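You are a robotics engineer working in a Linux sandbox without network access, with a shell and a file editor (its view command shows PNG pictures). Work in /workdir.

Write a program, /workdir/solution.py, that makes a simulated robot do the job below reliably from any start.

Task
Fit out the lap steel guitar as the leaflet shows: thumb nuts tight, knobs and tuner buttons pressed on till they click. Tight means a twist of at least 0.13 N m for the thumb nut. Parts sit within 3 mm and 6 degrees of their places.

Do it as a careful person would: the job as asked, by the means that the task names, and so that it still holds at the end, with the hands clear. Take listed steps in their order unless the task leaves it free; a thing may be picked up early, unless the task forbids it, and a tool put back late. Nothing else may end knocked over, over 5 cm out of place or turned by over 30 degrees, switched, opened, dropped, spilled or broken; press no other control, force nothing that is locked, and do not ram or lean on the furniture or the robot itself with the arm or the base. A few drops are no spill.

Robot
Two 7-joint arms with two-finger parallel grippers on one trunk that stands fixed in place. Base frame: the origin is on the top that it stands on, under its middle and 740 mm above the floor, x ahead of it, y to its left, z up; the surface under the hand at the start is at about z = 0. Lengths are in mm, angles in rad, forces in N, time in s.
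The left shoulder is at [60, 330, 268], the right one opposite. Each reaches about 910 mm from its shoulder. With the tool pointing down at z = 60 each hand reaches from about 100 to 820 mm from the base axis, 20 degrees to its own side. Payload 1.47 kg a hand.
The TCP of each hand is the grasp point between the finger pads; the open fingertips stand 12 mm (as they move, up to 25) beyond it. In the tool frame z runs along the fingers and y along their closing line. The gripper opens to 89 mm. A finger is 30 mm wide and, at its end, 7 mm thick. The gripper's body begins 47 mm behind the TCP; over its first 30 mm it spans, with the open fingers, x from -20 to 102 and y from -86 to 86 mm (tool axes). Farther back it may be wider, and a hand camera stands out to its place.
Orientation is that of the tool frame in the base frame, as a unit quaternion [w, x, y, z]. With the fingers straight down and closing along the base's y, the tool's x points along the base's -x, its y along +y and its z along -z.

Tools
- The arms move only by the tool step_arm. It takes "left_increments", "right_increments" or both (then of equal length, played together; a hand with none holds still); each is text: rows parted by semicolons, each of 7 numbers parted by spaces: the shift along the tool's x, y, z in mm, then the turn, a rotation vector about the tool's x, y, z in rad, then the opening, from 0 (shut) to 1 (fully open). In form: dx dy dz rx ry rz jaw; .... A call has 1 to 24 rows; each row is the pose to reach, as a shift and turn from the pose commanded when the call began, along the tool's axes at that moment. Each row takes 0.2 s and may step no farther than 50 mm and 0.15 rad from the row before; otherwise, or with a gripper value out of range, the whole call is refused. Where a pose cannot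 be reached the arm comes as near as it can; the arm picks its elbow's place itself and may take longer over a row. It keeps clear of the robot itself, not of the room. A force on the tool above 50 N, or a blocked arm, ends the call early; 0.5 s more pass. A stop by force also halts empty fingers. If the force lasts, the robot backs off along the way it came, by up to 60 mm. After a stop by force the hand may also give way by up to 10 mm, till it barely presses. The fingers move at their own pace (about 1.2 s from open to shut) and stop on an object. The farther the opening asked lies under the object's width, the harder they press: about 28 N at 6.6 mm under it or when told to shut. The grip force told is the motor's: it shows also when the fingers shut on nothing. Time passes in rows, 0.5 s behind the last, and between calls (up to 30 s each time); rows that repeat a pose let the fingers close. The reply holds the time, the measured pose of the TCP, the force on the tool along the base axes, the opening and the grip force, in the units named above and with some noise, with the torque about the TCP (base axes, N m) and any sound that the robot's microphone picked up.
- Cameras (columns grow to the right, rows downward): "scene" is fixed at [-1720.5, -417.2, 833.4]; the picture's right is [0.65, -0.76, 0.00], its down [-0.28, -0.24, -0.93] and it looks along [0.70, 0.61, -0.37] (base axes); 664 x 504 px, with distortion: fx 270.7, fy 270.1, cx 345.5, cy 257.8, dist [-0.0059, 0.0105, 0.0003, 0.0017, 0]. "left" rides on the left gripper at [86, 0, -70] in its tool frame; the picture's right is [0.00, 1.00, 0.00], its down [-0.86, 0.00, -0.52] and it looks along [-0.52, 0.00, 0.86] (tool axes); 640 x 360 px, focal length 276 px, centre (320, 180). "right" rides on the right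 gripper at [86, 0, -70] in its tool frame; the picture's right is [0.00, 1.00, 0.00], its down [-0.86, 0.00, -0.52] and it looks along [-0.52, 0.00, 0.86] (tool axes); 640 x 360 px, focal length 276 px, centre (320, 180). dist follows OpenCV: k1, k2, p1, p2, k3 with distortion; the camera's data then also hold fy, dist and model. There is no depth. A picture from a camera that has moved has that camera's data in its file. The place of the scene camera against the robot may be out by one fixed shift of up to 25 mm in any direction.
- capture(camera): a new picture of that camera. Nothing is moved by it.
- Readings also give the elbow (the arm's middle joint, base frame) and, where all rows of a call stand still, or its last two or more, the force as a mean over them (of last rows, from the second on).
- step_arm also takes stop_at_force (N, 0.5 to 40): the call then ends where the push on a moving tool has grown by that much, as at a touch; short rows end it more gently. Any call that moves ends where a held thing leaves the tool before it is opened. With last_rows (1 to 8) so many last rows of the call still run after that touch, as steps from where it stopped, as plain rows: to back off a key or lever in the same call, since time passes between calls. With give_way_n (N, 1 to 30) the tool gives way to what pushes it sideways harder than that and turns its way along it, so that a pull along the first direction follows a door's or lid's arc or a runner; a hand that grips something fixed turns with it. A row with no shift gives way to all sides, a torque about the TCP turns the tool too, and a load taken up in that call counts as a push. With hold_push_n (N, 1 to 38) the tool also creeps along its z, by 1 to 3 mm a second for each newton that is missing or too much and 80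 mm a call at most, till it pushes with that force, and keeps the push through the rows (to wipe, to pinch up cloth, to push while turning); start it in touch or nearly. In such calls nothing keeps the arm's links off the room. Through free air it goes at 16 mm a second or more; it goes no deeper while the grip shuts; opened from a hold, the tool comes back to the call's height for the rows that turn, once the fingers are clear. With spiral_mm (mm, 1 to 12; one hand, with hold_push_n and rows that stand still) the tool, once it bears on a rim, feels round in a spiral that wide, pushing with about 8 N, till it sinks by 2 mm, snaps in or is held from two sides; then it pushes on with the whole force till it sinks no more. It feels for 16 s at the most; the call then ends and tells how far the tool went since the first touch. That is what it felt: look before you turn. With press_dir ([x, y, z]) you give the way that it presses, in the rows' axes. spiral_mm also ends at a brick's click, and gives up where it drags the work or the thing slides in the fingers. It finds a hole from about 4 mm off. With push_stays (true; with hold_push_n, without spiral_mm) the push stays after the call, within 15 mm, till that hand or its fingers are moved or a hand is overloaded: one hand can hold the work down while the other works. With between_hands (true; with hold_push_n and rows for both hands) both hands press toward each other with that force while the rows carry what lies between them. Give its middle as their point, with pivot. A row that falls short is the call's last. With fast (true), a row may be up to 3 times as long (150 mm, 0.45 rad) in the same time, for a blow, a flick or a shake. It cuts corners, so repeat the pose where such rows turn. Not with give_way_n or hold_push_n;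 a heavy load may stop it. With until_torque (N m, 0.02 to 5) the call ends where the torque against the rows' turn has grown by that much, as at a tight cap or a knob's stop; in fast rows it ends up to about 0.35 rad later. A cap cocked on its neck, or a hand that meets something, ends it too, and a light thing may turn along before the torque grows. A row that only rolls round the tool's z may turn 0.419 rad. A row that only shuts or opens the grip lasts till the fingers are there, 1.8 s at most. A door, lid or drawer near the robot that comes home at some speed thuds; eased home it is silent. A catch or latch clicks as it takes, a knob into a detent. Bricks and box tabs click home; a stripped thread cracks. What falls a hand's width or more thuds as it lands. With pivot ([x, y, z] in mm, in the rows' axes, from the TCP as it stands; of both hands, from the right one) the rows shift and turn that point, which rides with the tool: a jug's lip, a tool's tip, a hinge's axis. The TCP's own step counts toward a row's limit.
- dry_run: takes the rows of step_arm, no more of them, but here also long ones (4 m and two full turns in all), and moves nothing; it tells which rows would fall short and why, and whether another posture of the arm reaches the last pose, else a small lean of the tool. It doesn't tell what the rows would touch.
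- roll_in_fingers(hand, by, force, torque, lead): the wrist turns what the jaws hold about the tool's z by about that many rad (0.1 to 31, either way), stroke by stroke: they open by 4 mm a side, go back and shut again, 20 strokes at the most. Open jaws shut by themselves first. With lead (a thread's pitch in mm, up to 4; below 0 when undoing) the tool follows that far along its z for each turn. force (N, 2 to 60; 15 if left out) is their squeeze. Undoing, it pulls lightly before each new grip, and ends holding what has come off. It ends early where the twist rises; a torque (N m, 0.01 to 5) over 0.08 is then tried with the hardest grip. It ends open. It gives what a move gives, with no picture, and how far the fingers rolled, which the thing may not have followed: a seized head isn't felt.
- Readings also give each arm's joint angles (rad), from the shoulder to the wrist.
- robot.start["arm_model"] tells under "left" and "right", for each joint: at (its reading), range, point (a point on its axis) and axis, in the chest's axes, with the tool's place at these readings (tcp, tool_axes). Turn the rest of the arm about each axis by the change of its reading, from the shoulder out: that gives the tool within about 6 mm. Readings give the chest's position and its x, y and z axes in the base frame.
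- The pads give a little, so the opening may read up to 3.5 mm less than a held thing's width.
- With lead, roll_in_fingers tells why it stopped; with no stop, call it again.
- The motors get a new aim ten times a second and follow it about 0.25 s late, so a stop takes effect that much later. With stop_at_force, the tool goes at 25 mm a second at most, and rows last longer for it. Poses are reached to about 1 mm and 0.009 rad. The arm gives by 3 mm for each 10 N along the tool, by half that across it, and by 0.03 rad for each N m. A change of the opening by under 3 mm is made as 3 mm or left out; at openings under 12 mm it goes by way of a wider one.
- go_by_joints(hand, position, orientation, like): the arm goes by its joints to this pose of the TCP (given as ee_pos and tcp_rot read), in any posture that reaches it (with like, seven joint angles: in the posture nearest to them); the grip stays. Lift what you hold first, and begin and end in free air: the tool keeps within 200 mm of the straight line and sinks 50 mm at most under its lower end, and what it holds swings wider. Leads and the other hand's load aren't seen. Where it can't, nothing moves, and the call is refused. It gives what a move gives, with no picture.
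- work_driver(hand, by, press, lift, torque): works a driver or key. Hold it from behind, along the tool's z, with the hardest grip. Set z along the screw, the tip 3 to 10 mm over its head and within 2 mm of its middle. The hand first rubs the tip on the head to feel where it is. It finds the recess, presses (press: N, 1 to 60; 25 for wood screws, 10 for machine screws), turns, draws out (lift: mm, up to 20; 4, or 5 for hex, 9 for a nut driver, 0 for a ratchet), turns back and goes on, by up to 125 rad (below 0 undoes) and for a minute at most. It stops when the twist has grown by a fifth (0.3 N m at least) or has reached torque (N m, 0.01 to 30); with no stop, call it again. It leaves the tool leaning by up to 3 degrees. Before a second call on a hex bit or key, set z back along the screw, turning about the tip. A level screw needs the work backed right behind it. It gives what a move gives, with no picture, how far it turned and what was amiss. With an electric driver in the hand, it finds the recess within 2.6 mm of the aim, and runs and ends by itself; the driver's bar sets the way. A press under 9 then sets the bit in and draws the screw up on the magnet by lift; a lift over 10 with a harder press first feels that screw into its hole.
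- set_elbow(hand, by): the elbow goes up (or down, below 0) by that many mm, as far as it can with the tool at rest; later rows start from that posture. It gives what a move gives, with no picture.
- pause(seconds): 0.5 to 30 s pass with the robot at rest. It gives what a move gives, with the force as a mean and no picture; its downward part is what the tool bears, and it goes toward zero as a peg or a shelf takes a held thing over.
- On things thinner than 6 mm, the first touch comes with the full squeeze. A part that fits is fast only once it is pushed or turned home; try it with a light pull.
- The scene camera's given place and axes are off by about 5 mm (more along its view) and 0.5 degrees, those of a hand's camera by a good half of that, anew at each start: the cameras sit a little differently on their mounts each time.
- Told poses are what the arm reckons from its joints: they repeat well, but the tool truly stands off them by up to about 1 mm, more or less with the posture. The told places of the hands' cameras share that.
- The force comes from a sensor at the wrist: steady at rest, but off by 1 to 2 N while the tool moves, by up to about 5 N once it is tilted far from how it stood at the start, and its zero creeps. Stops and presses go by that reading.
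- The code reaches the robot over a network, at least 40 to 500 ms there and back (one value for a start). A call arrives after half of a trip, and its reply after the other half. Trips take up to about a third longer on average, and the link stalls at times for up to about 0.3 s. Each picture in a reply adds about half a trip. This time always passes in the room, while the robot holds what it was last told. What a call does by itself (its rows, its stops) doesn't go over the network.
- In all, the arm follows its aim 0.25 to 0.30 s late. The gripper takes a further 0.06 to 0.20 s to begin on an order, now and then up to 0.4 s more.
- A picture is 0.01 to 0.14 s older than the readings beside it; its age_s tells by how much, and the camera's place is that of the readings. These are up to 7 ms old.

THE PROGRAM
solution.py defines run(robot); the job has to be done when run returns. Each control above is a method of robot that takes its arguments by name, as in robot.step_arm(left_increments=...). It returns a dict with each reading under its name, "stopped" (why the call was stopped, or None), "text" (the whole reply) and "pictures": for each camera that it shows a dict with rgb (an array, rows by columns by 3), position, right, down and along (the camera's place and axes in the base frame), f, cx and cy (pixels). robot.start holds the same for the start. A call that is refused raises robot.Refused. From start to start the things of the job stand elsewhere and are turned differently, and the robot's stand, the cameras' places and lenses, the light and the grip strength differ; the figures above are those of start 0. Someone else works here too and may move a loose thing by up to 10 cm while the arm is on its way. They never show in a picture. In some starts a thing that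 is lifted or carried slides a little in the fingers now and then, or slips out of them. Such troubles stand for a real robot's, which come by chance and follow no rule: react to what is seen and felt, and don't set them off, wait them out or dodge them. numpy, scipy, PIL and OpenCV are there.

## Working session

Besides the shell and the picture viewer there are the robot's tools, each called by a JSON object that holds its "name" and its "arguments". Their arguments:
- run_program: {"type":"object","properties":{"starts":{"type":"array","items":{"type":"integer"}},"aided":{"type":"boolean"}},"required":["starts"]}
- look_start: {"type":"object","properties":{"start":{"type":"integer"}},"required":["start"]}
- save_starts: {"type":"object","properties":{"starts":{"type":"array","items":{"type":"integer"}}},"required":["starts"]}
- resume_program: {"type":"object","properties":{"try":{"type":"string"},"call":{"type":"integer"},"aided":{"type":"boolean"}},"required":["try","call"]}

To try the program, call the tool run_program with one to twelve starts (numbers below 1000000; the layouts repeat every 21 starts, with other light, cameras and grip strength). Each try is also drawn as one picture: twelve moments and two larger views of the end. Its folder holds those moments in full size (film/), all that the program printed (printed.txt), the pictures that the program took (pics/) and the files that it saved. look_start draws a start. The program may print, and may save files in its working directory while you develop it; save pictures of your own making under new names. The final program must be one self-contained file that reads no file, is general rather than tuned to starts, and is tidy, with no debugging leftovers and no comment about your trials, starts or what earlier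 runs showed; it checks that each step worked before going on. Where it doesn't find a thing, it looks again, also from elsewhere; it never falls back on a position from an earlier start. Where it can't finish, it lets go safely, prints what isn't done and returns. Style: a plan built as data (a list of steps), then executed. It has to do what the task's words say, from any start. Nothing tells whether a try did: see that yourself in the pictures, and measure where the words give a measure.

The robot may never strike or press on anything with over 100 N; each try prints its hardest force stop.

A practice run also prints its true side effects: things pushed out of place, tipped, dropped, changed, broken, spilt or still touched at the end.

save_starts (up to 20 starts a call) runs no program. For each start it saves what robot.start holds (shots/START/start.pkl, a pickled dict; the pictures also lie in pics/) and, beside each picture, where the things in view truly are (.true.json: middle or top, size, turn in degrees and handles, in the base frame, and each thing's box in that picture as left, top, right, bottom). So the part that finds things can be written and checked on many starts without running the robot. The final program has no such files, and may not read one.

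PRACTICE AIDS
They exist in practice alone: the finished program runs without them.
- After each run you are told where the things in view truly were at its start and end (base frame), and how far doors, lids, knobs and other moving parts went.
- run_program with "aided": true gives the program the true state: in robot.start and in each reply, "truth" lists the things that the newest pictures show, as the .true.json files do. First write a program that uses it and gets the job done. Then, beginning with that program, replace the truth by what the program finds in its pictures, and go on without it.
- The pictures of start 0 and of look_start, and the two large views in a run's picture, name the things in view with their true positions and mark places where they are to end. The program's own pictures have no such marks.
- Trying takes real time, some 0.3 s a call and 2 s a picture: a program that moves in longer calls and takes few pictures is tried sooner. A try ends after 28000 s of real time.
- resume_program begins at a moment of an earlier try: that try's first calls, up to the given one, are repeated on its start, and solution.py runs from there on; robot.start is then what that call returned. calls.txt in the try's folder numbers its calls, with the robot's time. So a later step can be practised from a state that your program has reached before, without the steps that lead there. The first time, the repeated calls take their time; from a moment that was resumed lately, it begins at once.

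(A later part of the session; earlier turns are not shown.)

```bash
cd /workdir && cat src/c_vision.py
```

```text
# ------------------------------------------------------------------------------------------------------ vision


def sample(image, pixels, method=cv2.INTER_LINEAR):
    return cv2.remap(image, pixels.astype("f4"), None, method)


class View:
    """A picture of a hand camera, prepared for comparing shapes with it."""

    def __init__(self, arm, picture):
        self.arm = arm
        rgb = picture["rgb"].astype("f4")
        self.size = np.array(rgb.shape[1::-1])
        self.focal, self.centre = picture["f"], np.array([picture["cx"], picture["cy"]]) - 0.5
        axes = Rotation.from_matrix(np.array([picture[k] for k in ("right", "down", "along")]).T).as_matrix()
        self.told = frame(axes, picture["position"]) @ inverse(CAMERA)
        self.fingers = finger_solids(arm.opening)
        self.tone = cv2.GaussianBlur(np.sqrt(rgb + 6), (0, 0), 0.6)
        red, green, blue = cv2.split(np.log(cv2.GaussianBlur(rgb, (0, 0), 0.7) + 8))
        self.colour, self.likenesses = cv2.merge([red - green, green - blue, green]), {}
        across, down = (cv2.Sobel(self.tone, -1, *order) / 8 for order in ((1, 0), (0, 1)))
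        a, b, c = (across ** 2).sum(2), (down ** 2).sum(2), (across * down).sum(2)
        self.grain = cv2.GaussianBlur(cv2.merge([a - b, 2 * c]) / (a + b + 0.1)[..., None], (0, 0), 1.0)

    @property
    def tool(self):
        return shifted(self.told, -self.arm.camera_bias)

    @property
    def camera(self):
        return self.tool @ self.arm.mount

    def project(self, points):
        local = apply(inverse(self.camera), points)
        return local[..., :2] / np.maximum(local[..., 2:], 1) * self.focal + self.centre

    def pixel_rates(self, points, about):
        """How the pixels of the points move with a shift, and with a turn about the given point: (n, 2, 6)."""
        camera = self.camera
        local = apply(inverse(camera), points)
        shift = (camera[:3, :2].T - (local[:, :2] / local[:, 2:])[..., None] * camera[:3, 2])
        shift *= self.focal / local[:, 2, None, None]
        return np.concatenate([shift, np.cross((points - about)[:, None], shift)], 2)

    def pixel_moves(self, points, about, steps):
        return np.moveaxis(self.pixel_rates(points, about) @ steps, 2, 0)

    def shows(self, points, others):
        """Which points lie in the picture with nothing before them."""
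        pixels = self.project(points)
        seen = ((pixels > 6) & (pixels < self.size - 7)).all(1)
        seen[seen] = ~hidden(joined(others, placed(self.tool, self.fingers)), points[seen], self.camera[:3, 3])
        return seen

    def visible(self, edges, others):
        sight = self.camera[:3, 3] - edges[:, :3]
        first, second = (edges[:, 6:9] * sight).sum(1) > 0, (edges[:, 9:12] * sight).sum(1) > 0
        side_on = np.linalg.norm(np.cross(edges[:, 3:6], sight), axis=1) > 0.2 * np.linalg.norm(sight, axis=1)
        edges = edges[np.where(edges[:, 12] > 0, first != second, first | second) & side_on]
        return edges[self.shows(edges[:, :3], others)]

    def across(self, edges):
        """The pixels of the edge points, and the unit normals of the edges there."""
        pixels = self.project(edges[:, :3])
        way = self.project(edges[:, :3] + 0.1 * edges[:, 3:6]) - pixels
        return pixels, way[:, ::-1] * [-1, 1] / (np.linalg.norm(way, axis=1, keepdims=True) + 1e-12)

    def match(self, edges, reach, about):
        """For each edge point: how far off (px) the picture's edge lies, how clear it is, and the point's rates."""
        if not len(edges):
            return np.zeros(0), np.zeros(0), np.zeros((0, 6))
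        pixels, normals = self.across(edges)
        steps = np.arange(-reach - 1, reach + 1.01, 0.25)
        scan = pixels[:, None] + normals[:, None] * steps[:, None]
        along = normals[:, None, ::-1] * [1, -1]
        profile = sum(sample(self.tone, scan + along * side, cv2.INTER_CUBIC) for side in (-0.7, 0, 0.7)) / 3
        change = profile[:, 6:] - profile[:, :-6]
        slope, steps = np.linalg.norm(change, axis=2), steps[4:-4]
        before, here, after = slope[:, :-2], slope[:, 1:-1], slope[:, 2:]
        peak = (here > before) & (here >= after) & (change[:, 1:-1].sum(2) * edges[:, 13:] >= 0)
        best = np.arange(len(edges)), (peak * here * np.exp(-0.5 * (steps / reach) ** 2)).argmax(1)
        fine = 0.5 * (after[best] - before[best]) / np.maximum(2 * here[best] - before[best] - after[best], 1e-6)
        clear = peak[best] * here[best] ** 2 / (here[best] ** 2 + 0.6 ** 2)
        rates = np.einsum("ni,nij->nj", normals, self.pixel_rates(edges[:, :3], about))
        return steps[best[1]] + 0.25 * np.clip(fine, -1, 1), clear, rates

    def likeness(self, colour):
        """Per pixel, from 0 to 1, how well it agrees with a range of colours told against the table's."""
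        if colour not in self.likenesses:
            low, high = np.array(colour, "f4").T + self.arm.table_colour
            excess = np.maximum(np.maximum(low - self.colour, self.colour - high), 0) / np.float32([0.03, 0.05, 0.15])
            self.likenesses[colour] = np.exp(-0.5 * (excess ** 2).sum(2))
        return self.likenesses[colour]

    def uncovered(self, others):
        """Per pixel, 1 where neither the fingers nor the given solids are."""
        mask = np.ones(self.size[::-1], "f4")
        for row in joined(others, placed(self.tool, self.fingers)):
            points = skin(row[None], 5 if row[15] else 3)
            points = points[apply(inverse(self.camera), points)[:, 2] > 10]
            if len(points) > 2:
                cv2.fillConvexPoly(mask, cv2.convexHull(np.int32(self.project(points).round())), 0)
        return mask


def table_colour(views):
    """The colour in which one camera sees the table."""
    grid = np.array([[x, y, 0] for x in range(100, 331, 10) for y in range(-450, 451, 10)], float)
    seen = [sample(view.colour, view.project(grid)[None])[0][view.shows(grid, ROBOT)] for view in views]
    if sum(map(len, seen)) < 100:
        raise Trouble("too little of the table was seen")
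    return np.median(np.vstack(seen), 0)


@dataclass
class Sighting:
    pose: np.ndarray
    fit: float = 0.0  # the share of the edges in view that the pictures bear out
    share: float = 0.0  # the number of edge points in view, against those of the whole shape
    colour: float = 0.0

    @property
    def score(self):
        return self.fit * min(1.0, self.share / 0.5) * min(1.0, 0.5 + self.colour)

    @property
    def evidence(self):
        """Grows with each edge that is borne out, so it also tells a marked face from a plain one."""
        return (self.fit - 0.4) * self.share * min(1.0, 0.5 + self.colour)


SURE = 0.45  # a sighting with a lower score is not believed
SCATTER = np.vstack([np.zeros(6), np.random.default_rng(0).uniform(-2, 2, (1500, 6))])


def edge_weights(miss, clear, reach):
    return clear / (1 + (miss / (0.2 * reach + 0.1)) ** 2) / 0.5 ** 2


def agreement(shape, T, views, others, steps):
    """For each small step (6 by n) away from the pose T, how well the shape's edges then run with the pictures' grain."""
    total, count = np.zeros(steps.shape[1]), 0
    for view in views:
        edges = view.visible(moved(T, shape.edges), others)
        edges = edges[::len(edges) // 160 + 1]
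        if len(edges):
            pixels, normals = view.across(edges)
            nx, ny = normals.T
            grain = sample(view.grain, pixels + view.pixel_moves(edges[:, :3], apply(T, shape.middle), steps))
            total += grain[..., 0] @ (nx * nx - ny * ny) + grain[..., 1] @ (2 * nx * ny)
            count += len(edges)
    return total / max(count, 12)


def locate(shape, guess, views, others, spread, axes=np.eye(3)):
    """Lays a shape's edges over the views. `spread` tells how far the guess may be off along and about `axes`."""
    to_world = np.kron(np.eye(2), axes) * np.multiply(spread, [1, 1, 1] + [math.pi / 180] * 3)
    middle = apply(guess, shape.middle)
    scores = agreement(shape, guess, views, others, to_world @ SCATTER.T)
    x = SCATTER[np.argmax(scores - 0.004 * (SCATTER ** 2).sum(1))].copy()

    for reach in (3, 2.5, 2, 1.5, 1.5):
        T = nudged(guess, to_world @ x, middle)
        if reach > 2:
            seen = [view.visible(moved(T, shape.edges), others) for view in views]
            seen = [moved(inverse(T), edges) for edges in seen]
        found = [view.match(moved(T, edges), reach, apply(T, shape.middle)) for view, edges in zip(views, seen)]
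        miss, clear, rates = (np.concatenate(column) for column in zip(*found))
        if len(miss) < 12:
            return Sighting(guess)
        rates, step = rates @ to_world, np.zeros(6)
        for _ in range(4):
            weights = edge_weights(miss - rates @ step, clear, reach) * min(1, 60 / (len(miss) + 1))
            step = np.linalg.solve(rates.T @ (weights[:, None] * rates) + np.eye(6), rates.T @ (weights * miss) - x)
        x += step
    T = nudged(guess, to_world @ x, middle)
    fit = (clear * np.exp(-0.5 * ((miss - rates @ step) / 0.7) ** 2)).mean()
    return Sighting(T, fit, len(miss) / shape.edges_in_view, colour_match(shape, T, views, others))


def top_layer(shape, T):
    """Points just under the surface that is up when the shape lies at T."""
    points = apply(T, shape.core)
    return points[np.argsort(-points[:, 2])[:50]]


def colour_match(shape, T, views, others):
    """How well the pictures have the shape's colour where it would be."""
    points, values = top_layer(shape, T), [np.zeros(0)]
    for view in views:
        seen = points[view.shows(points, others)]
        if len(seen):
            values.append(sample(view.likeness(shape.colour), view.project(seen)[None])[0])
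    values = np.concatenate(values)
    return values.sum() / max(len(values), 1)


def patches(shape, rest, views, masks, area, count):
    """Where in the area (x0, y0, x1, y1) the colour has the outline of the shape when that lies as `rest`."""
    step = max(1.5, shape.size[0] / 130, shape.size[1] / 130)
    middle = np.r_[apply(rest, shape.middle)[:2], np.median(top_layer(shape, rest)[:, 2])]
    grid = np.stack(np.meshgrid(np.arange(area[0], area[2], step), np.arange(area[1], area[3], step), middle[2] + 2), -1)
    grid = grid[:, :, 0]
    evidence, weight = 0, 0.3
    for view, mask in zip(views, masks):
        pixels = view.project(grid)
        evidence, weight = evidence + sample(view.likeness(shape.colour) * mask, pixels), weight + sample(mask, pixels)
    evidence = evidence / weight

    length = max(shape.size)
    ticks = np.arange(-(length / 2 + 20) // step, (length / 2 + 20) // step + 2) * step
    ticks -= ticks.mean()
    disc = np.stack(np.meshgrid(ticks, ticks, middle[2]), -1)[:, :, 0]
    gap = distances(placed(shifted(rest, [-middle[0], -middle[1], 0]), shape.solids), disc.reshape(-1, 3)).min(0)
    inside, around = gap < 0, (gap > 4) & (gap < 10 + 2 * step)
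    stencil = (inside / inside.sum() - 0.7 * around / around.sum()).reshape(disc.shape[:2]).astype("f4")
    upright = abs(rest[2, 2]) > 0.9
    turns = [0] if shape.round and upright else np.arange(0, 360 if shape is BODY else 180, max(1.5, 250 / length))
    best, yaws = np.full(evidence.shape, -1.0, "f4"), np.zeros(evidence.shape)
    for yaw in turns:
        turn = cv2.getRotationMatrix2D(((len(ticks) - 1) / 2,) * 2, -yaw, 1)
        score = cv2.filter2D(evidence, -1, cv2.warpAffine(stencil, turn, stencil.shape), borderType=cv2.BORDER_CONSTANT)
        yaws[score > best] = yaw
        best = np.maximum(best, score)

    guesses = []
    while len(guesses) < count and best.max() > 0.12:
        row, column = np.unravel_index(best.argmax(), best.shape)
        guess = pose(*grid[row, column, :2], 0, yaws[row, column]) @ shifted(rest, [-middle[0], -middle[1], 0])
        guesses.append(guess)
        cv2.circle(best, (int(column), int(row)), int(max(10, min(shape.size[:2]) / 2) / step), -1, -1)
    return guesses


def lying_spread(shape, doubt):
    """The spread of a guess for a shape that lies flat and may be off by about `doubt` mm."""
    return [doubt, doubt, 0.05, 0.01, 0.01, 0.01 if shape.round else min(6.0, 120 * doubt / max(shape.size))]


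def find(shape, views, others, area, levels, count=1, hints=()):
    """The best sightings of a shape that stands upright in the area, at any of the levels, or near any of `hints`."""
    masks = [view.uncovered(others[tops(others) > min(levels) + 4]) for view in views]
    guesses = [guess for z in levels for guess in patches(shape, pose(z=z), views, masks, area, count + 3)]
    if shape.repeat == 360:
        guesses += [guess @ pose(yaw=180) for guess in guesses]
    sightings = []
    for guess in [*hints, *guesses]:
        sighting = locate(shape, guess, views, others, lying_spread(shape, 2 + max(shape.size) / 80))
        sightings.append(locate(shape, sighting.pose, views, others, lying_spread(shape, 1.5)))
    kept = []
    for sighting in sorted(sightings, key=lambda s: -s.score):
        taken = joined(others, *[placed(other.pose, shape.solids) for other in kept])
        if len(kept) < count and sighting.score > SURE and clearance(taken, apply(sighting.pose, shape.core)) > -0.5:
            kept.append(sighting)
    return kept


def grope(shape, T, views, others, spread):
    """Works toward the pose that best covers the shape's colour and edges, by ever smaller trial steps."""
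    for size in 0.62 ** np.arange(6):
        steps = (SCATTER[:400] * size * np.multiply(spread, [1, 1, 1] + [math.pi / 180] * 3)).T
        middle, points, covered = apply(T, shape.middle), apply(T, shape.core[:90]), [np.zeros((400, 1))]
        for view in views:
            seen = points[view.shows(points, others)]
            if len(seen):
                covered.append(sample(view.likeness(shape.colour), view.project(seen) + view.pixel_moves(seen, middle, steps)))
        scores = np.hstack(covered).mean(1) + agreement(shape, T, views, others, steps)
        T = nudged(T, steps[:, np.argsort(-scores)[:6]].mean(1), middle)
    return T


def find_fallen(shape, views, others, area, hints=()):
    """Sightings, the best first, of a shape that may lie in the area in any attitude, on the table or on something."""
    _, width, height = shape.size
    attitudes = [pose()] + [pose(0, height / 2, width / 2, roll=90)] * (shape.tumbles and not shape.round)
    guesses = list(hints)
    for level in (0, 20, 43):
        masks = [view.uncovered(others[tops(others) > level + 4]) for view in views]
        for T in [T for A in attitudes for T in patches(shape, shifted(A, level * UP), views, masks, area, 3)]:
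            turns = [T, T @ (pose(roll=180) if shape.tumbles else pose(yaw=180))]
            turns += [pose(yaw=yaw, roll=90) for yaw in range(0, 360, 60) if shape.round]
            guesses += [frame(turn[:3, :3], apply(T, shape.middle)) @ pose(*-shape.middle) for turn in turns]
    swing = min(15, 900 / max(shape.size))
    sightings = []
    for guess in guesses:
        T = grope(shape, guess, views, others, [4, 4, 6, 12, 12, swing])
        sightings.append(locate(shape, T, views, others, [1, 1, 1, 3, 3, swing / 5]))
    return sorted(sightings, key=lambda s: -s.evidence)


def levelled(shape, sighting, views, others, levels):
    """The sighting's pose, set exactly upright and onto one of the levels if the views bear that out."""
    T = sighting.pose
    z = min([*levels, T[2, 3]], key=lambda level: abs(level - T[2, 3]) or 2.5)
    flat = locate(shape, pose(*apply(T, shape.middle)[:2], z, yaw_of(T)), views, others, lying_spread(shape, 1.5))
    return flat.pose if tilt_of(T) < 8 and flat.fit > sighting.fit - 0.08 else T


def calibrate(body, T, views, others, doubt):
    """Finds the body and the true place of each camera on its hand together, from views of it from many sides."""
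    arms = list({view.arm.side: view.arm for view in views}.values())
    spread = np.r_[[10, 10, 0.02, 1e-5, 1e-5, 0.05], np.tile([3, 3, 5, 0.005, 0.005, 0.005], len(arms))]
    normal, pull = np.diag(spread ** -2.0), np.zeros(len(spread))
    for view in views:
        alone = locate(body, T, [view], others, [doubt] * 3 + [0.1, 0.1, 0.3])
        if alone.fit < 0.3:
            continue
        camera = view.camera
        edges = view.visible(moved(alone.pose, body.edges), others)
        miss, clear, rates = view.match(edges, 1.5, camera[:3, 3])
        weights = edge_weights(miss, clear, 1.5)
        pixels, normals = view.across(edges)
        miss += ((pixels - view.project(apply(T @ inverse(alone.pose), edges[:, :3]))) * normals).sum(1)
        wobble = np.diag([0.3 ** -2] * 3 + [0.001 ** -2] * 3)
        known = rates.T @ (weights[:, None] * rates)
        keep = wobble @ np.linalg.inv(known + wobble)
        effect, at = np.zeros((6, len(spread))), 6 + 6 * arms.index(view.arm)
        effect[:, :6] = np.eye(6)
        effect[:3, 3:6] = np.cross(np.eye(3), camera[:3, 3] - T[:3, 3]).T
        effect[:, at:at + 6] = -np.kron(np.eye(2), camera[:3, :3])
        normal += effect.T @ keep @ known @ effect
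        pull += effect.T @ keep @ rates.T @ (weights * miss)
    step = np.linalg.solve(normal, pull)
    for arm, change in zip(arms, step[6:].reshape(-1, 6)):
        arm.mount = arm.mount @ nudged(np.eye(4), change, np.zeros(3))
    return nudged(T, step[:6], T[:3, 3])
```

```bash
cd /workdir && cat src/d_arm.py src/e_planner.py
```

```text
# -------------------------------------------------------------------------------------------------------- arms

STIFFNESS = 2.3  # N for each mm that the tool is commanded into a surface below it
CLEAR_HEIGHT = 76.0  # what travels, fingers or part, stays this high: above all that stands on the body


class Trouble(Exception):
    """Something went wrong in a way that a fresh look and another try may mend."""


class Refusal(Trouble):
    """The robot would not make a move."""


class Chain:
    """The joints of one arm, as the robot describes them at the start."""

    def __init__(self, start, side):
        model = start["arm_model"][side]
        chest = frame(np.array(start["chest axes"]).T, start["chest position"])
        self.sign = 1 if side == "right" else -1
        self.zero, (self.low, self.high) = np.array(model["at"]), np.array(model["range"]).T
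        self.points, self.axes = apply(chest, model["point"]), np.array(model["axis"]) @ chest[:3, :3].T
        self.tool = chest @ frame(Rotation.from_matrix(np.array(model["tool_axes"]).T).as_matrix(), model["tcp"])
        self.shoulder = self.points[0]

    def forward(self, joints):
        """The tool's pose, and for each joint a point on its axis and the axis."""
        T, points, axes = np.eye(4), [], []
        turns = Rotation.from_rotvec(self.axes * (joints - self.zero)[:, None]).as_matrix()
        for point, axis, turn in zip(self.points, self.axes, turns):
            points.append(T[:3, :3] @ point + T[:3, 3])
            axes.append(T[:3, :3] @ axis)
            T = T @ frame(turn, point - turn @ point)
        return T @ self.tool, np.array(points), np.array(axes)

    def posture(self, tool):
        """Elbow-up joint angles (rad) for a tool pose, with the elbow swung aside only if need be; or None."""
        wrist = apply(tool, [0, 0, -247]) - self.shoulder
        if not 160 < np.linalg.norm(wrist) < 700:
            return None
        bearing = self.sign * math.atan2(wrist[1], wrist[0])
        roll = bearing - self.sign * math.radians(yaw_of(tool))
        for swing in (0, 0.3, -0.3, 0.7, -0.7, 1.1, -1.1):
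            joints = self.solve(tool, np.array([bearing - 0.8 * swing, -0.2, swing, 2.2, 0, 1.1, roll]))
            if joints is None or joints[3] > self.high[3] + 0.12:
                break
            if self.allows(joints):
                return joints
        return None

    def allows(self, joints):
        return (joints > self.low + 0.08).all() and (joints < self.high - 0.03).all()

    def sweep(self, a, b):
        """The tool's poses on the way from one posture to another."""
        return [self.forward(joints)[0] for joints in np.linspace(a, b, 3 + int(np.abs(b - a).max() / 0.07))]

    def legs(self, a, b):
        """Postures up to b, close enough to each other for the tool to keep near the straight line."""
        path = np.array([T[:3, 3] for T in self.sweep(a, b)])
        bow = np.linalg.norm(path - np.linspace(path[0], path[-1], len(path)), axis=1).max()
        if bow < 150 and path[:, 2].min() > min(path[0, 2], path[-1, 2]) - 30:
            return [b]
        return self.legs(a, (a + b) / 2) + self.legs((a + b) / 2, b)

    def solve(self, tool, joints):
        for _ in range(20):
            T, points, axes = self.forward(joints)
            error = np.r_[(tool[:3, 3] - T[:3, 3]) / 300, rotation_rad(tool @ inverse(T))]
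            if np.abs(error).max() < 1e-3:
                joints[6] = (joints[6] + np.pi) % (2 * np.pi) - np.pi
                return joints
            rates = np.vstack([np.cross(axes, T[:3, 3] - points).T / 300, axes.T]) * [1, 1, 0, 1, 1, 1, 1]
            step = rates.T @ np.linalg.solve(rates @ rates.T + 1e-3 * np.eye(6), error)
            joints = joints + step * min(1, 0.5 / np.abs(step).max())
        return None


class Arm:
    """One arm with its hand and camera. Moves are given in the base frame, and start from the measured pose."""

    def __init__(self, robot, side):
        self.robot, self.side, self.chain = robot, side, Chain(robot.start, side)
        self.outward = -self.chain.sign
        self.mount, self.table_colour = CAMERA, None
        self.camera_bias, self.bias_samples = np.zeros(3), []
        self.load, self.parked, self.clicked = None, False, False
        self.read(robot.start)
        self.jaw = self.opening

    def read(self, reply):
        w, x, y, z = reply[f"{self.side}_tcp_rot"]
        self.pose = frame(Rotation.from_quat([x, y, z, w]).as_matrix(), reply[f"{self.side}_ee_pos"])
        self.joints = np.array(reply[f"{self.side}_joint angles"], float)
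        self.opening = float(reply[f"{self.side}_opening"])
        self.force = np.array(reply[f"{self.side}_wrist_force"], float)
        self.time = reply["time"]

    def call(self, control, **arguments):
        try:
            reply = getattr(self.robot, control)(**arguments)
        except self.robot.Refused as refusal:
            raise Refusal(f"{control} was refused: {refusal}") from None
        if reply.get(f"{self.side}_ee_pos") is not None:
            self.read(reply)
        sounds = " ".join(row for row in reply["text"].splitlines() if row.startswith("heard"))
        self.clicked = self.clicked or "snap" in sounds or "click" in sounds
        if self.load and ("left the tool" in reply["text"] or self.opening < self.load.width - 4.5):
            grip, self.load = self.load, None
            grip.part.pose, grip.part.lost = self.pose @ inverse(grip.hold), True
            raise Trouble("the part slipped out of the fingers")
        return reply

    def rows(self, poses):
        steps = [inverse(self.pose) @ T for T in poses]
        text = ";".join(" ".join(f"{v:.4f}" for v in (*T[:3, 3], *rotation_rad(T), self.jaw / FULL_OPENING))
                        for T in steps)
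        return {f"{self.side}_increments": text}

    def follow(self, poses, **options):
        """Runs through the poses. Tells whether it got to the end without a stop."""
        reply = self.call("step_arm", **self.rows(poses[:24]), **options)
        if "out of reach" in reply["text"]:
            raise Trouble("a pose was out of reach")
        return not reply["stopped"] and (len(poses) <= 24 or self.follow(poses[24:], **options))

    def move(self, goal, step=30.0, **options):
        return self.follow(straight(self.pose, goal, step), **options)

    def shift(self, by, step=30.0, **options):
        return self.move(shifted(self.pose, by), step, **options)

    def rise(self, way, height=CLEAR_HEIGHT):
        """Backs away along the given direction till the fingers and their load are at the height."""
        lowest = apply(self.pose, self.outline())[:, 2].min()
        if lowest < height - 2 and not self.shift(way * (height - lowest) / way[2], 20):
            raise Trouble("the hand was stopped on its way up")

    def outline(self):
        """Points on the fingers and on their load, in the tool frame."""
        load = [apply(inverse(self.load.hold), self.load.part.shape.skin[::5])] if self.load else []
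        return np.vstack([finger_skin(round(self.opening))[::3], *load])

    def mirrored(self, x, y, z, heading, lean):
        """This hand's counterpart to a pose of the left hand."""
        return tool_pose(x, self.outward * y, z, self.outward * heading, lean)

    def reaches(self, goal):
        return "every row" in self.call("dry_run", **self.rows(straight(self.pose, goal, 12.0)[-24:]))["text"]

    def set_jaw(self, opening):
        opening = min(opening, FULL_OPENING)
        if abs(opening - self.jaw) > 1:
            self.jaw = opening
            self.follow([self.pose])

    def go(self, goal, joints):
        """Goes to a posture by the joints or, where the robot will not do that, along the same way in rows."""
        x, y, z, w = Rotation.from_matrix(goal[:3, :3]).as_quat().tolist()
        try:
            arrived = not self.call("go_by_joints", hand=self.side, position=goal[:3, 3].tolist(),
                                    orientation=[w, x, y, z], like=joints.tolist())["stopped"]
        except Refusal:
            stops = [self.pose, *self.chain.sweep(self.joints, joints)[1:-1], goal]
            arrived = self.follow([T for a, b in zip(stops, stops[1:]) for T in straight(a, b, 45.0)])
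        if not arrived:
            raise Trouble("a move was stopped")

    def look(self):
        view = View(self, self.call("capture", camera=self.side)["pictures"][self.side])
        self.bias_samples.append(view.told[:3, 3] - self.pose[:3, 3])
        self.camera_bias = np.median(self.bias_samples[:7], 0)
        self.pose = view.tool
        return view


def straight(start, goal, step):
    """Poses on the straight way from start to goal, at most `step` mm and 0.14 rad apart."""
    change = np.r_[goal[:3, 3] - start[:3, 3], rotation_rad(goal @ inverse(start))]
    count = max(1, math.ceil(np.linalg.norm(change[:3]) / step), math.ceil(np.linalg.norm(change[3:]) / 0.14))
    return [nudged(start, change * (i + 1) / count, start[:3, 3]) for i in range(count)]


# ---------------------------------------------------------------------------------------------------- planning

NO_WAY = math.inf


@dataclass(eq=False)
class Part:
    shape: Shape
    pose: np.ndarray
    lost: bool = False  # if so, the pose is where it was last

    @property
    def solids(self):
        return placed(self.pose, self.shape.solids)

    @property
    def upright(self):
        return tilt_of(self.pose) < 0.8


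@dataclass(eq=False)
class Grip:
    arm: Arm
    part: Part
    hold: np.ndarray  # the tool's pose in the part's frame
    width: float
    slant: float  # how far from straight up the hand backs away; a leaning hand has to come in from its side
    cost: float
    relays: int = 0  # how often the part must be set down and taken anew before it can go to its seat
    leaves: np.ndarray = None  # for a fallen part, its pose over a spot of the table when this grip lets it go
    opening: float = 0.0

    def __post_init__(self):
        self.origin = self.part.pose

    @property
    def tool(self):
        return self.part.pose @ self.hold

    @property
    def way(self):
        return pose(yaw=yaw_of(self.tool), pitch=self.slant)[:3, 2]

    @property
    def start(self):
        """The pose from which the hand sets in."""
        lowest = apply(self.tool, finger_skin(round(self.opening)))[:, 2].min()
        return shifted(self.tool, self.way * max(CLEAR_HEIGHT - lowest, 30) / self.way[2])

    def lowest(self, T):
        """The height of the lowest point of part and fingers, with the part at T."""
        return min(apply(T, self.part.shape.skin)[:, 2].min(),
                   apply(T @ self.hold, finger_skin(round(self.width)))[:, 2].min() - 0.7)

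    def above(self, T):
        """The tool's pose that keeps the held part clear above the pose T."""
        return shifted(T, UP * max(CLEAR_HEIGHT - self.lowest(T), 15)) @ self.hold


def alike(shape, T):
    """All the poses in which the shape is the same as at T."""
    return [T @ pose(yaw=yaw) for yaw in range(0, 360, shape.repeat or 15)]


def upright_grips(arm, part):
    shape = part.shape
    length, width, height = shape.size
    if shape.round:
        sides = [(turn, width, 0, 0) for turn in range(0, 360, 15)]
    else:
        sides = [(turn, width, share * length, abs(share) * length / 5)
                 for turn in (0, 180) for share in (0, 0.1, -0.1, 0.2, -0.2, 0.3, -0.3)]
        sides += [(turn, length, 0, 4) for turn in (90, 270) if length < FULL_OPENING - 4]
    for turn, span, along, cost in sides:
        for lean in (0, 15, 25, 35) if shape.round else (0, 10, -10, 20, -20, 30):
            corner = FINGER_HALF_WIDTH * math.sin(math.radians(abs(lean)))
            if shape.round:
                tips = pose(z=max(shape.grip_height, corner + 1), yaw=turn)
            else:
                tips = pose(along, 0, shape.grip_height + corner, turn) @ pose(x=-6 * np.sign(lean))
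            hold = tips @ tool_pose(0, 0, 0, 0, lean) @ pose(z=-fingertip(span))
            yield Grip(arm, part, hold, span, 1.4 * lean, cost + abs(lean) * (0.1 if shape.round else 0.2 + 2 / height),
                       relays=int(shape.round and lean > 0))


def fallen_grips(arm, part):
    """Grips on a part that lies tilted, on its side or upside down.

    A hand that takes it leaning one way, and sets it down leaning the other, turns it by up to a quarter.
    """
    shape = part.shape
    first = yaw_of(part.pose, 2 if shape.round else 0)
    for heading in first + np.arange(0, 360, 30 if shape.round and abs(part.pose[2, 2]) > 0.9 else 90):
        T = inverse(pose(*apply(part.pose, shape.middle)[:2], 0, heading)) @ part.pose
        points = apply(T, shape.skin)
        length, width, _ = np.ptp(points, axis=0)
        pitch = math.degrees(math.atan2(T[0, 2], T[2, 2]))
        for lean in (0, 25, -25, 40, -50) if width < FULL_OPENING - 4 else ():
            turn = -pitch if abs(pitch) < 100 else -90 * np.sign(lean) * (length < 45)
            turn = turn if abs(T[1, 2]) < 0.7 and -56 < lean + turn < 46 else 0
            low_corner = min(length / 2 - 3, 22 - length / 2) if abs(turn) > 60 else 5
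            for along, depth in product((0, length / 4, -length / 4) if length > 45 else (0,), (0, 0.35)):
                section = points[np.abs(points[:, 0] - along) < 16]
                (_, left, bottom), (_, right, top) = section.min(0), section.max(0)
                tips = tool_pose(along + np.sign(lean) * low_corner, (left + right) / 2,
                                 max(bottom, 0) + max(1, depth * (top - bottom)), 0, lean)
                hold = inverse(T) @ tips @ pose(-np.sign(lean) * FINGER_HALF_WIDTH, 0, -fingertip(right - left))
                leaves = pose(pitch=turn) @ T
                relays = 1 + round(tilt_of(leaves) / 90)
                grip = Grip(arm, part, hold, right - left, 0 if abs(turn) > 20 else 1.4 * np.clip(lean, -25, 25),
                            abs(lean) / 10 + abs(along) / 10 + 8 * depth + 10 * relays, relays)
                grip.leaves = shifted(leaves, -np.r_[apply(leaves, shape.middle)[:2], grip.lowest(leaves)])
                yield grip


def possible_grips(arms, part):
    return [grip for arm in arms for grip in (upright_grips if part.upright else fallen_grips)(arm, part)]


def posture_cost(arm, tool):
    joints = arm.chain.posture(tool)
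    if joints is None:
        return NO_WAY
    points = arm.chain.forward(joints)[1]
    forearm = np.linspace(points[3], points[5], 8)
    if clearance(ROBOT[np.abs(ROBOT[:, 10] - points[0, 1]) > 100], forearm[2:], 60) < 55:
        return NO_WAY
    hand = apply(tool, [[0, 0, 0], [0, 0, -170], [0, 0, -260]])
    from_other_arm = (np.linalg.norm(hand[:, :2] - points[0, :2] * [1, -1], axis=1) - [150, 193, 193]).min()
    if from_other_arm < 0:
        return NO_WAY
    reach = np.linalg.norm(points[5] - points[0])
    return (6 * abs(joints[2]) + 0.5 * abs(joints[6]) + 4 * max(0, abs(joints[6]) - 2.5) + max(0, reach - 450) / 40
            + max(0, 40 - from_other_arm) / 5)


def room_cost(tool, start, opening, obstacles):
    """How tight it gets for the hand on the straight way from `start` to `tool`."""
    fingers, palm = apply(tool, finger_skin(round(opening))), apply(tool, PALM_SKIN)
    beside = obstacles[tops(obstacles) > fingers[:, 2].min() - 0.3]
    back, room = start[:3, 3] - tool[:3, 3], 8.0
    for share in (0, 0.1, 0.25, 0.5, 1):
        room = min(room, clearance(beside, fingers + share * back, 8), clearance(ROBOT, fingers + share * back, 13) - 5,
                   clearance(joined(obstacles, TABLE), palm + share * back, 13) - 5)
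        if room < 1.2:
            return NO_WAY
    return 0.15 * (8 - room) ** 2


def pick_cost(grip, obstacles):
    """The cost of taking the part with this grip. Sets the grip's opening to the best one."""
    grip.opening = min(grip.width + 16, FULL_OPENING)
    cost = posture_cost(grip.arm, grip.tool)
    if cost == NO_WAY:
        return cost
    start = grip.start
    cost += 0.5 * posture_cost(grip.arm, start)
    cost += 5 * hidden(obstacles, top_layer(grip.part.shape, grip.part.pose), (start @ CAMERA)[:3, 3]).mean()
    options = [(room_cost(grip.tool, start, opening, obstacles) + extra, opening)
               for opening, extra in ((grip.opening, 0), (min(grip.width + 9, FULL_OPENING), 2))]
    extra, grip.opening = min(options)
    return cost + extra


def placing(grip, poses, obstacles):
    """The cost of the best of the poses for the part to be set down in, and that pose."""
    options = sorted((posture_cost(grip.arm, T @ grip.hold), i) for i, T in enumerate(poses))
    best = NO_WAY, None
    for cost, i in options:
        if cost >= best[0]:
            break
        start = grip.above(poses[i])
        cost += room_cost(poses[i] @ grip.hold, start, min(grip.width + 8, FULL_OPENING), obstacles)
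        if cost < best[0] and grip.arm.chain.posture(start) is not None:
            best = cost, poses[i]
    return best


def best_grip(grips, seat, obstacles, detour):
    """The cost of the cheapest of the grips on one part, that grip, and the pose in which it takes the part to its seat.

    The pose is None if the part has to be set down and taken anew first, which costs `detour` more.
    """
    best, seatings = (NO_WAY, None, None), {}
    for grip in sorted(grips, key=lambda g: g.cost):
        if grip.cost >= best[0]:
            break
        shape, onward, goal = grip.part.shape, NO_WAY, None
        if not grip.relays:
            kind = grip.arm if shape.round else grip
            if kind not in seatings:
                seatings[kind] = (*placing(grip, alike(shape, seat), obstacles), grip.hold)
            onward, goal, hold = seatings[kind]
            goal = goal if goal is None else goal @ hold @ inverse(grip.hold)
        if onward > detour:
            onward, goal = detour, None
        if grip.cost + onward < best[0]:
            cost = grip.cost + onward + pick_cost(grip, obstacles)
            best = (cost, grip, goal) if cost < best[0] else best
    return best


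def onward_cost(grip, T, arms, seat, obstacles):
    """The cost of going on toward the seat after this grip has let the part go at T."""
    shape = grip.part.shape
    if tilt_of(T) < 45:
        grips = possible_grips(arms, Part(shape, pose(*T[:3, 3] * [1, 1, grip.leaves is None], yaw_of(T))))
        return best_grip([g for g in grips if g.cost < 0.5], seat, obstacles, NO_WAY)[0]
    grips = [g for g in possible_grips(arms, Part(shape, T)) if g.relays < grip.relays]
    return best_grip(grips, seat, obstacles, 0)[0] - 10 * grip.relays


def free_spot(grip, arms, seat, obstacles, area, rests):
    """A pose on the table, or on one of the rests, where this grip can leave the part for a better one."""
    shape, plain = grip.part.shape, grip.leaves is None
    leaves = pose() if plain else grip.leaves
    spots = [pose(x, y, 0, yaw) for x in np.arange(area[0], area[2], 25) for y in np.arange(area[1], area[3], 25)
             for yaw in ([0] if shape.round and plain else range(0, 360, 45))]
    spine = apply(leaves, np.linspace(-0.5, 0.5, 5)[:, None] * [shape.size[0] - shape.size[1], 0, 0] + shape.middle)

    def dislike(spot):
        room = distances(obstacles, apply(spot, spine * [1, 1, 0] + [0, 0, 5])).min() - shape.size[1] / 2
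        cramped = sum(max(240 - math.dist(spot[:2, 3], arm.chain.shoulder[:2]), 0) for arm in arms)
        way = math.dist(spot[:2, 3], grip.part.pose[:2, 3]) + math.dist(spot[:2, 3], seat[:2, 3])
        return NO_WAY if room < 10 else way + 40 * max(40 - room, 0) + 10 * cramped

    ranked = sorted(((dislike(spot), spot) for spot in spots), key=lambda option: option[0])[:400]
    on_rests = [rest @ pose(yaw=yaw - yaw_of(leaves)) for rest in rests for yaw in (0, 180)]
    best, tried = (NO_WAY, None), 0
    for spot in on_rests + [spot for rank, spot in ranked if rank < NO_WAY]:
        if best[0] < 5 + tried / 2 or tried > 80:
            break
        cost, goal = placing(grip, alike(shape, spot) if shape.round and plain else [spot @ leaves], obstacles)
        if cost < best[0]:
            cost += onward_cost(grip, goal, arms, seat, obstacles)
            best, tried = (cost, goal) if cost < best[0] else best, tried + 1
    return best[1]


def route(arm, goal, obstacles):
    """Stops, as (pose, joint angles), that bring the hand and its load to the goal without touching anything."""
    chain, points = arm.chain, np.vstack([arm.outline(), PALM_SKIN[::2]])
    last = chain.posture(goal)
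    if last is None:
        raise Trouble("a pose is out of reach")
    least = min(7, *[clearance(obstacles, apply(T, points)) - 2 for T in (arm.pose, goal)])
    front = chain.posture(arm.mirrored(320, 220, 220, 0, 0))
    (off, onto), (high_off, high_onto) = ([chain.posture(shifted(T, rise * UP)) for T in (arm.pose, goal)]
                                          for rise in (45, 110))
    detours = [[], [onto], [off], [off, onto], [high_off, high_onto], [off, front, onto], [high_off, front, high_onto]]
    for i, swerve in enumerate(SCATTER[1:81] * [0.15, 0.15, 0.1, 0.1, 0.1, 0.25]):
        detours.append([off, (arm.joints if i % 2 else last) + np.r_[swerve, 0], onto if i % 2 else None])
    for detour in detours:
        postures = [arm.joints, *[joints for joints in detour if joints is not None and chain.allows(joints)], last]
        pairs = list(zip(postures, postures[1:]))
        if all(clearance(obstacles, apply(T, points)) > least for a, b in pairs for T in chain.sweep(a, b)[1:-1]):
            stops = [joints for a, b in pairs for joints in chain.legs(a, b)]
            return [(chain.forward(joints)[0], joints) for joints in stops[:-1]] + [(goal, last)]
    raise Trouble("there is no clear way for the hand")


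def viewpoints(arm, point, distance, obstacles):
    """Up to three poses of the hand, at a distance from a point, from which its camera sees that from different sides."""
    options = []
    for heading, lean in product(range(0, 360, 30), (15, 0, -15)):
        T = tool_pose(*point, heading, lean) @ pose(x=-15, z=-distance)
        cost = (15 - lean) / 10 + 20 * hidden(obstacles, np.array([point]), (T @ CAMERA)[:3, 3])[0]
        options.append((cost + posture_cost(arm, T) + room_cost(T, T, 0, obstacles), T))
    chosen = []
    for cost, T in sorted(options, key=lambda option: option[0]):
        if cost < NO_WAY and all(offset(T @ CAMERA, other @ CAMERA)[0] > 0.45 * (distance + 70) for other in chosen):
            chosen.append(T)
    return chosen[:3]
```

```bash
cd /workdir && sed -n 1,330p src/f_job.py
```

```text
# -------------------------------------------------------------------------------------------------------- plan


@dataclass(eq=False)
class Step:
    shape: Shape
    seat: np.ndarray  # the part's final pose on the body
    entry: float  # how far above its seat the part first meets what it goes onto
    rest: float = 0.0  # how far above its seat it stays until it is fastened
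    fasten: str = None
    needs: Shape = None

    def __str__(self):
        return f"the {self.shape.name} at ({self.seat[0, 3]:.0f}, {self.seat[1, 3]:.0f}) on the body"


PLAN = [
    Step(FRETBOARD, pose(0, 32.5, 40, 90), entry=6),
    Step(NUT_BAR, pose(0, 245, 32), entry=8),
    Step(PICKUP, pose(0, -273, 26), entry=14),
    Step(PLATE, pose(64, -247, 40, 90), entry=16),
    Step(SURROUND, pose(0, -273, 40), entry=15, needs=PICKUP),
    Step(BRIDGE, pose(0, -337, 40), entry=20),
    *[Step(THUMB_NUT, pose(x, y, 52), entry=8, rest=6.5, fasten="screw", needs=BRIDGE) for x, y in STUDS],
    *[Step(KNOB, pose(x, y, 45), entry=11, rest=0.6, fasten="press", needs=PLATE) for x, y in POTS],
    *[Step(BUTTON, pose(x, y, 49), entry=11, rest=1.2, fasten="press") for x, y in TUNERS],
]

# Viewpoints are (x, y, z, heading, lean) of the left hand; the right hand takes their mirror images.
PARKING = (260, 540, 260, 40, 0)
VIEWPOINTS = [[(290, y, 230, 0, -10) for y in (450, 300, 150, 0)],
              [(350, 520, 210, 30, 0), (340, 370, 200, -25, -10), (330, 220, 200, 25, -5), (300, 70, 200, -25, 0)],
              [(380, 480, 300, 0, -20), (400, 260, 300, 0, -15), (390, 40, 300, -20, -20)]]
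SEARCH_ORDER = [FRETBOARD, SURROUND, PICKUP, BRIDGE, PLATE, NUT_BAR, KNOB, THUMB_NUT, BUTTON]
TABLE_AREA, RELAY_AREA = (-40, -640, 620, 660), (100, -400, 340, 400)
LEVELS = (0, 12, 18, 40, 46)  # the tops on which a part may stand: table, rests, what lies on them, body, fretboard
ATTEMPTS, PASSES = 6, 3
TIME_LIMIT = 4500.0  # s
TIGHT_TORQUE, THREAD_PITCH = 0.2, 1.0  # N m, mm
HARDEST_PRESS = 40.0
SEATED = 2.6  # a part that seems to stay higher than this above its seat has caught on something


# ------------------------------------------------------------------------------------------------------- bench


def around(T, reach):
    return (*(T[:2, 3] - reach), *(T[:2, 3] + reach))


def locate_twice(shape, guess, view, others, narrow, wide, axes=np.eye(3)):
    """The sighting close to the guess, unless one farther off fits clearly better."""
    close = locate(shape, guess, [view], others, narrow, axes)
    far = locate(shape, locate(shape, guess, [view], others, wide, axes).pose, [view], others, narrow, axes)
    return far if far.fit > close.fit + 0.07 and far.share > 0.6 * close.share else close


class Bench:
    """What is known about the things on the table. It is kept up to date from the pictures."""

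    def __init__(self):
        self.body, self.backdrop, self.scenery = None, joined(), joined()
        self.loose, self.fitted, self.rests = [], {}, {}

    def parts(self, without=None):
        return [part for part in [*self.loose, *self.fitted.values()] if part is not without and not part.lost]

    def things(self, without=None):
        """The solids of all that stands on the table or on the body."""
        body = [] if self.body in (None, without) else [self.body]
        return joined(ROBOT, self.scenery, *[part.solids for part in body + self.parts(without)])

    def obstacles(self, without=None):
        return joined(self.things(without), self.backdrop)

    def at_hand(self, shape):
        return [part for part in self.loose if part.shape is shape and not part.lost]

    def missing(self, shape):
        return sum(step.shape is shape and step not in self.fitted for step in PLAN) - len(self.at_hand(shape))

    def add(self, part):
        """Takes note of a part that was found. One that sits on a free seat counts as fitted."""
        for step in PLAN:
            if step.shape is part.shape and step not in self.fitted and part.upright:
                for seat in alike(part.shape, self.body.pose @ step.seat):
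                    x, y, z = (inverse(seat) @ part.pose)[:3, 3]
                    in_line = part.shape.round or offset(seat, part.pose)[1] * part.shape.size[0] < 200
                    if in_line and math.hypot(x, y) < 2 and -2 < z < step.rest + 2:
                        self.fitted[step] = part
                        return
        self.loose.append(part)

    def find_body(self, views, others):
        guesses = patches(BODY, pose(), views, [view.uncovered(others) for view in views], (100, -700, 760, 700), 2)
        sightings = [locate(BODY, guess, views, others, [8, 8, 0.02, 0.01, 0.01, 1.2]) for guess in guesses]
        sightings = [locate(BODY, s.pose, views, others, [2, 2, 0.02, 0.01, 0.01, 0.3]) for s in sightings]
        return max(sightings, key=lambda s: s.fit * min(s.share, 1), default=Sighting(pose()))

    def find_scenery(self, views):
        facing = self.body.pose if self.body.pose[0, 0] > 0 else self.body.pose @ pose(yaw=180)
        self.backdrop = placed(facing, BACKDROP)
        for shape in BYSTANDERS:
            for sighting in find(shape, views, self.things(), (100, -760, 620, 760), [0]):
                self.scenery = joined(self.scenery, placed(sighting.pose, shape.solids))

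    def find_parts(self, views):
        """Finds the parts that stand as they were laid out: upright, on the table or on their rests."""
        for shape in filter(self.missing, SEARCH_ORDER):
            levels = [0] if shape.stand is None else [12, 0]
            for sighting in find(shape, views, self.things(), TABLE_AREA, levels, self.missing(shape)):
                self.loose.append(Part(shape, sighting.pose))
                if sighting.pose[2, 3] > 6:
                    self.rests[shape] = [sighting.pose]
                    self.scenery = joined(self.scenery, placed(shifted(sighting.pose, -12 * UP), shape.stand))

    def candidates(self, shape, views, area, hints=()):
        """Sightings at different places, the best first, of what may be an unknown part of the shape lying anyhow."""
        taken, kept = joined(*[part.solids for part in self.parts()]), []
        for sighting in find_fallen(shape, views, self.things(), area, hints):
            if sighting.score > 0.35 and clearance(taken, apply(sighting.pose, shape.core)) > -2:
                kept.append(sighting)
                taken = joined(taken, placed(sighting.pose, shape.solids))
        return kept

    def follow_loose(self, part, view):
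        """Corrects the poses of a loose part and its neighbours from a near view. The part is lost if it is gone."""
        for other in self.parts(part):
            if other in self.loose and math.dist(other.pose[:2, 3], part.pose[:2, 3]) < 90:
                sighting = locate(other.shape, other.pose, [view], self.things(other), lying_spread(other.shape, 1))
                other.pose = sighting.pose if sighting.score > 0.55 else other.pose
        shape, others = part.shape, self.things(part)
        in_view = len(view.visible(moved(part.pose, shape.edges), others)) > 0.45 * shape.edges_in_view
        if part.upright:
            levels = [part.pose[2, 3]] + [0] * bool(part.pose[2, 3] > 1)
            found = find(shape, [view], others, around(part.pose, 130), levels, 2, [part.pose])
            poses = [T for sighting in found for T in alike(shape, sighting.pose)]
        else:
            sighting = locate(shape, part.pose, [view], others, lying_spread(shape, 1))
            poses = [sighting.pose] * bool(sighting.score > 0.35)
        nearest = min(poses, key=lambda T: sum(offset(T, part.pose)), default=None)
        if nearest is not None and (in_view or offset(nearest, part.pose)[0] < 15):
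            part.pose = nearest
        else:
            part.lost = in_view

    def follow_held(self, grip, view):
        """Corrects how a part sits in the fingers, and tells whether it was seen there. What slides, slides down."""
        part, tool = grip.part, view.tool
        guess, narrow = tool @ inverse(grip.hold), [0.7, 0.3, 0.4, 0.2, 0.7, 0.3]
        if max(offset(guess, locate(part.shape, guess, [view], joined(), narrow, tool[:3, :3]).pose)) > 1.1:
            narrow = [0.7, 0.3, 3, 0.2, 1.5, 0.3]
        sighting = locate_twice(part.shape, guess, view, joined(), narrow, [5, 0.3, 5, 0.2, 7, 0.3], tool[:3, :3])
        part.pose = sighting.pose if sighting.fit > 0.35 else guess
        grip.hold = inverse(part.pose) @ tool
        return sighting.fit > 0.35

    def follow_body(self, view):
        """Corrects the pose of the body, and with it those of the parts on it."""
        others = self.things(self.body)
        sighting = locate_twice(BODY, self.body.pose, view, others, [1.2, 1.2, 0.3, 0.03, 0.03, 0.15],
                                [7, 7, 0.3, 0.03, 0.03, 1])
        if sighting.fit < 0.4:
            sighting = self.find_body([view], others)
        if sighting.fit < 0.4:
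            raise Trouble("the body is not to be seen")
        guess = self.body.pose if offset(sighting.pose, self.body.pose)[0] < 3 else sighting.pose
        others = joined(others, *[swollen(part.solids, 3) for part in self.fitted.values()])
        sighting = locate(BODY_MARKS, guess, [view], others, [0.8, 0.8, 0.3, 0.03, 0.03, 0.1])
        level = pose(*sighting.pose[:3, 3], yaw_of(sighting.pose))
        for part in self.fitted.values():
            part.pose = level @ inverse(self.body.pose) @ part.pose
        self.body.pose = level

    def in_place(self, step, view):
        """Whether the view shows the step's part where it was put."""
        part = self.fitted[step]
        sighting = locate(part.shape, part.pose, [view], self.things(part), [1, 1, 1, 1, 1, 0.7])
        away = np.linalg.norm(apply(sighting.pose, part.shape.core) - apply(part.pose, part.shape.core), axis=1).max()
        return sighting.fit > 0.4 and sighting.share > 0.3 and away < 3 and offset(sighting.pose, part.pose)[1] < 5


# --------------------------------------------------------------------------------------------------------- job


class Job:
    """Carries out the steps of the plan. One arm works at a time while the other stays parked."""

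    def __init__(self, robot):
        self.arms = [Arm(robot, side) for side in ("left", "right")]
        self.bench = Bench()
        self.fastened, self.sought_in_vain = set(), set()
        self.last_grip, self.shunned = None, []

    # ---- getting about

    def check_time(self):
        if max(arm.time for arm in self.arms) > TIME_LIMIT:
            raise Trouble("time is up")

    def travel(self, arm, goal):
        away, turn = offset(arm.pose, goal)
        if away < 100 and turn < 4:
            if not arm.move(goal):
                raise Trouble("a move was stopped")
            return
        hands = [placed(other.pose, PALM) for other in self.arms if other is not arm]
        for stop in route(arm, goal, joined(TABLE, self.bench.obstacles(arm.load and arm.load.part), *hands)):
            arm.go(*stop)

    def park(self, arm):
        if not arm.parked:
            self.travel(arm, arm.mirrored(*PARKING))
            arm.parked = True

    def bring(self, arm, goal):
        for other in self.arms:
            if other is not arm:
                self.park(other)
        arm.parked = False
        self.travel(arm, goal)

    def clear_out(self):
        """Parks both arms, in the order that works."""
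        for arm in self.arms * 2:
            with suppress(Trouble):
                self.park(arm)

    # ---- looking

    def look_from(self, arm, poses):
        """Views from those of the poses that the hand gets to, each taken only when it is asked for."""
        for T in poses:
            self.check_time()
            with suppress(Trouble):
                arm.set_jaw(0)
                self.bring(arm, T)
                yield arm.look()

    def look_about(self, round_number, arms):
        points = VIEWPOINTS[round_number % len(VIEWPOINTS)]
        return [view for arm in arms for view in self.look_from(arm, [arm.mirrored(*point) for point in points])]

    def look_at(self, shape, T, distance=115):
        """Views from several sides of the place where a part is, or where it would land."""
        x, y, z = apply(T, shape.middle)
        options = [(arm, viewpoints(arm, (x, y, np.clip(z, 10, 55)), distance + max(shape.size) / 5,
                                    self.bench.obstacles())) for arm in self.arms]
        return self.look_from(*min(options, key=lambda option: (-len(option[1]), option[0].parked)))

    def survey(self, round_number):
        """Finds the body and the parts, and with the body's help how each camera sits on its hand."""
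        bench = self.bench = Bench()
        self.clear_out()
        views = self.look_about(round_number, self.arms)
        for arm in self.arms:
            arm.table_colour = table_colour([view for view in views if view.arm is arm])
        sighting = bench.find_body(views, ROBOT)
        if sighting.fit < 0.2:
            raise Trouble("the body was not found")
        bench.body = Part(BODY, sighting.pose)
        bench.find_scenery(views)

        ends, near = sorted(apply(sighting.pose, [[15, -290, 125], [0, 325, 125]]).tolist(), key=lambda p: p[1]), []
        for arm, end in zip(self.arms[::-1], ends):
            near += self.look_from(arm, [tool_pose(*end, heading) for heading in (-70, 0, 70)])
        for doubt in (3.5, 1):
            bench.body.pose = calibrate(BODY, bench.body.pose, near + views, ROBOT, doubt)
        fits = [locate(BODY, bench.body.pose, [view], ROBOT, [0.5, 0.5, 0.3, 0.03, 0.03, 0.05]).fit for view in near]
        if sum(fit > 0.45 for fit in fits) < 5:
            raise Trouble("the views of the body do not agree")
        bench.find_parts(views)
        if any(map(bench.missing, SEARCH_ORDER)):
            bench.find_parts(views + self.look_about(round_number + 1, self.arms))

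    def inspect(self, shape, T):
        """Looks closely for a part of the shape near the pose T. Tells whether it found one."""
        bench, views = self.bench, list(self.look_at(shape, T))
        for sighting in bench.candidates(shape, views, around(T, 50 + max(shape.size) / 2), [T])[:1] if views else []:
            if sighting.score > SURE and sighting.evidence > 0.15:
                bench.add(Part(shape, levelled(shape, sighting, views, bench.things(), LEVELS)))
                return True
        return False

    def seek(self, shape, views, area):
        """Follows up the best signs of a part of the shape in the views. Tells whether it found one."""
        return bool(views) and any(self.inspect(shape, s.pose) for s in self.bench.candidates(shape, views, area)[:2])

    def search(self, step):
        """Looks for lost parts near where they were and, if the step has no part then, all over the table."""
        bench, shape = self.bench, step.shape
        for part in [part for part in bench.loose if part.lost and part.shape is shape]:
            bench.loose.remove(part)
            if not self.inspect(shape, part.pose):
                self.seek(shape, list(self.look_at(shape, part.pose, 190)), around(part.pose, 250))
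        for round_number, arm in product(range(len(VIEWPOINTS)), sorted(self.arms, key=lambda arm: arm.parked)):
            if not (step in bench.fitted or bench.at_hand(shape) or shape in self.sought_in_vain):
                self.seek(shape, self.look_about(round_number, [arm]), TABLE_AREA)
        if not (step in bench.fitted or bench.at_hand(shape)):
            self.sought_in_vain.add(shape)
            raise Trouble(f"no {shape.name} was found")

    # ---- taking

    def choose(self, step):
        """The best grip on a part for the step, and its pose on the body; None if it has to be regripped first."""
        bench, options = self.bench, []
        for part in bench.at_hand(step.shape):
            grips = possible_grips(self.arms, part)
            for grip in grips:
                grip.cost += 2.5 * grip.arm.parked
                grip.cost += sum(15 for arm, T in self.shunned if arm is grip.arm and max(offset(T, grip.tool)) < 35)
            cost, grip, goal = best_grip(grips, bench.body.pose @ step.seat, bench.obstacles(part),
                                         12 if step.shape.round else 25)
            in_the_way = part.pose[2, 3] > 30
            options.append((cost - 50 * in_the_way, grip, goal))
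        _, grip, goal = min(options, key=lambda option: option[0])
        if grip is None:
            raise Trouble(f"there is no room to grip the {step.shape.name}")
        return grip, goal if goal is None else inverse(bench.body.pose) @ goal

    def still_there(self, grip, leeway):
        """Looks at the part. Tells whether it lies within the leeway (mm and degrees) of where it was."""
        before = grip.part.pose
        self.bench.follow_loose(grip.part, grip.arm.look())
        return not grip.part.lost and max(offset(before, grip.part.pose)) < leeway

    def take(self, grip):
```

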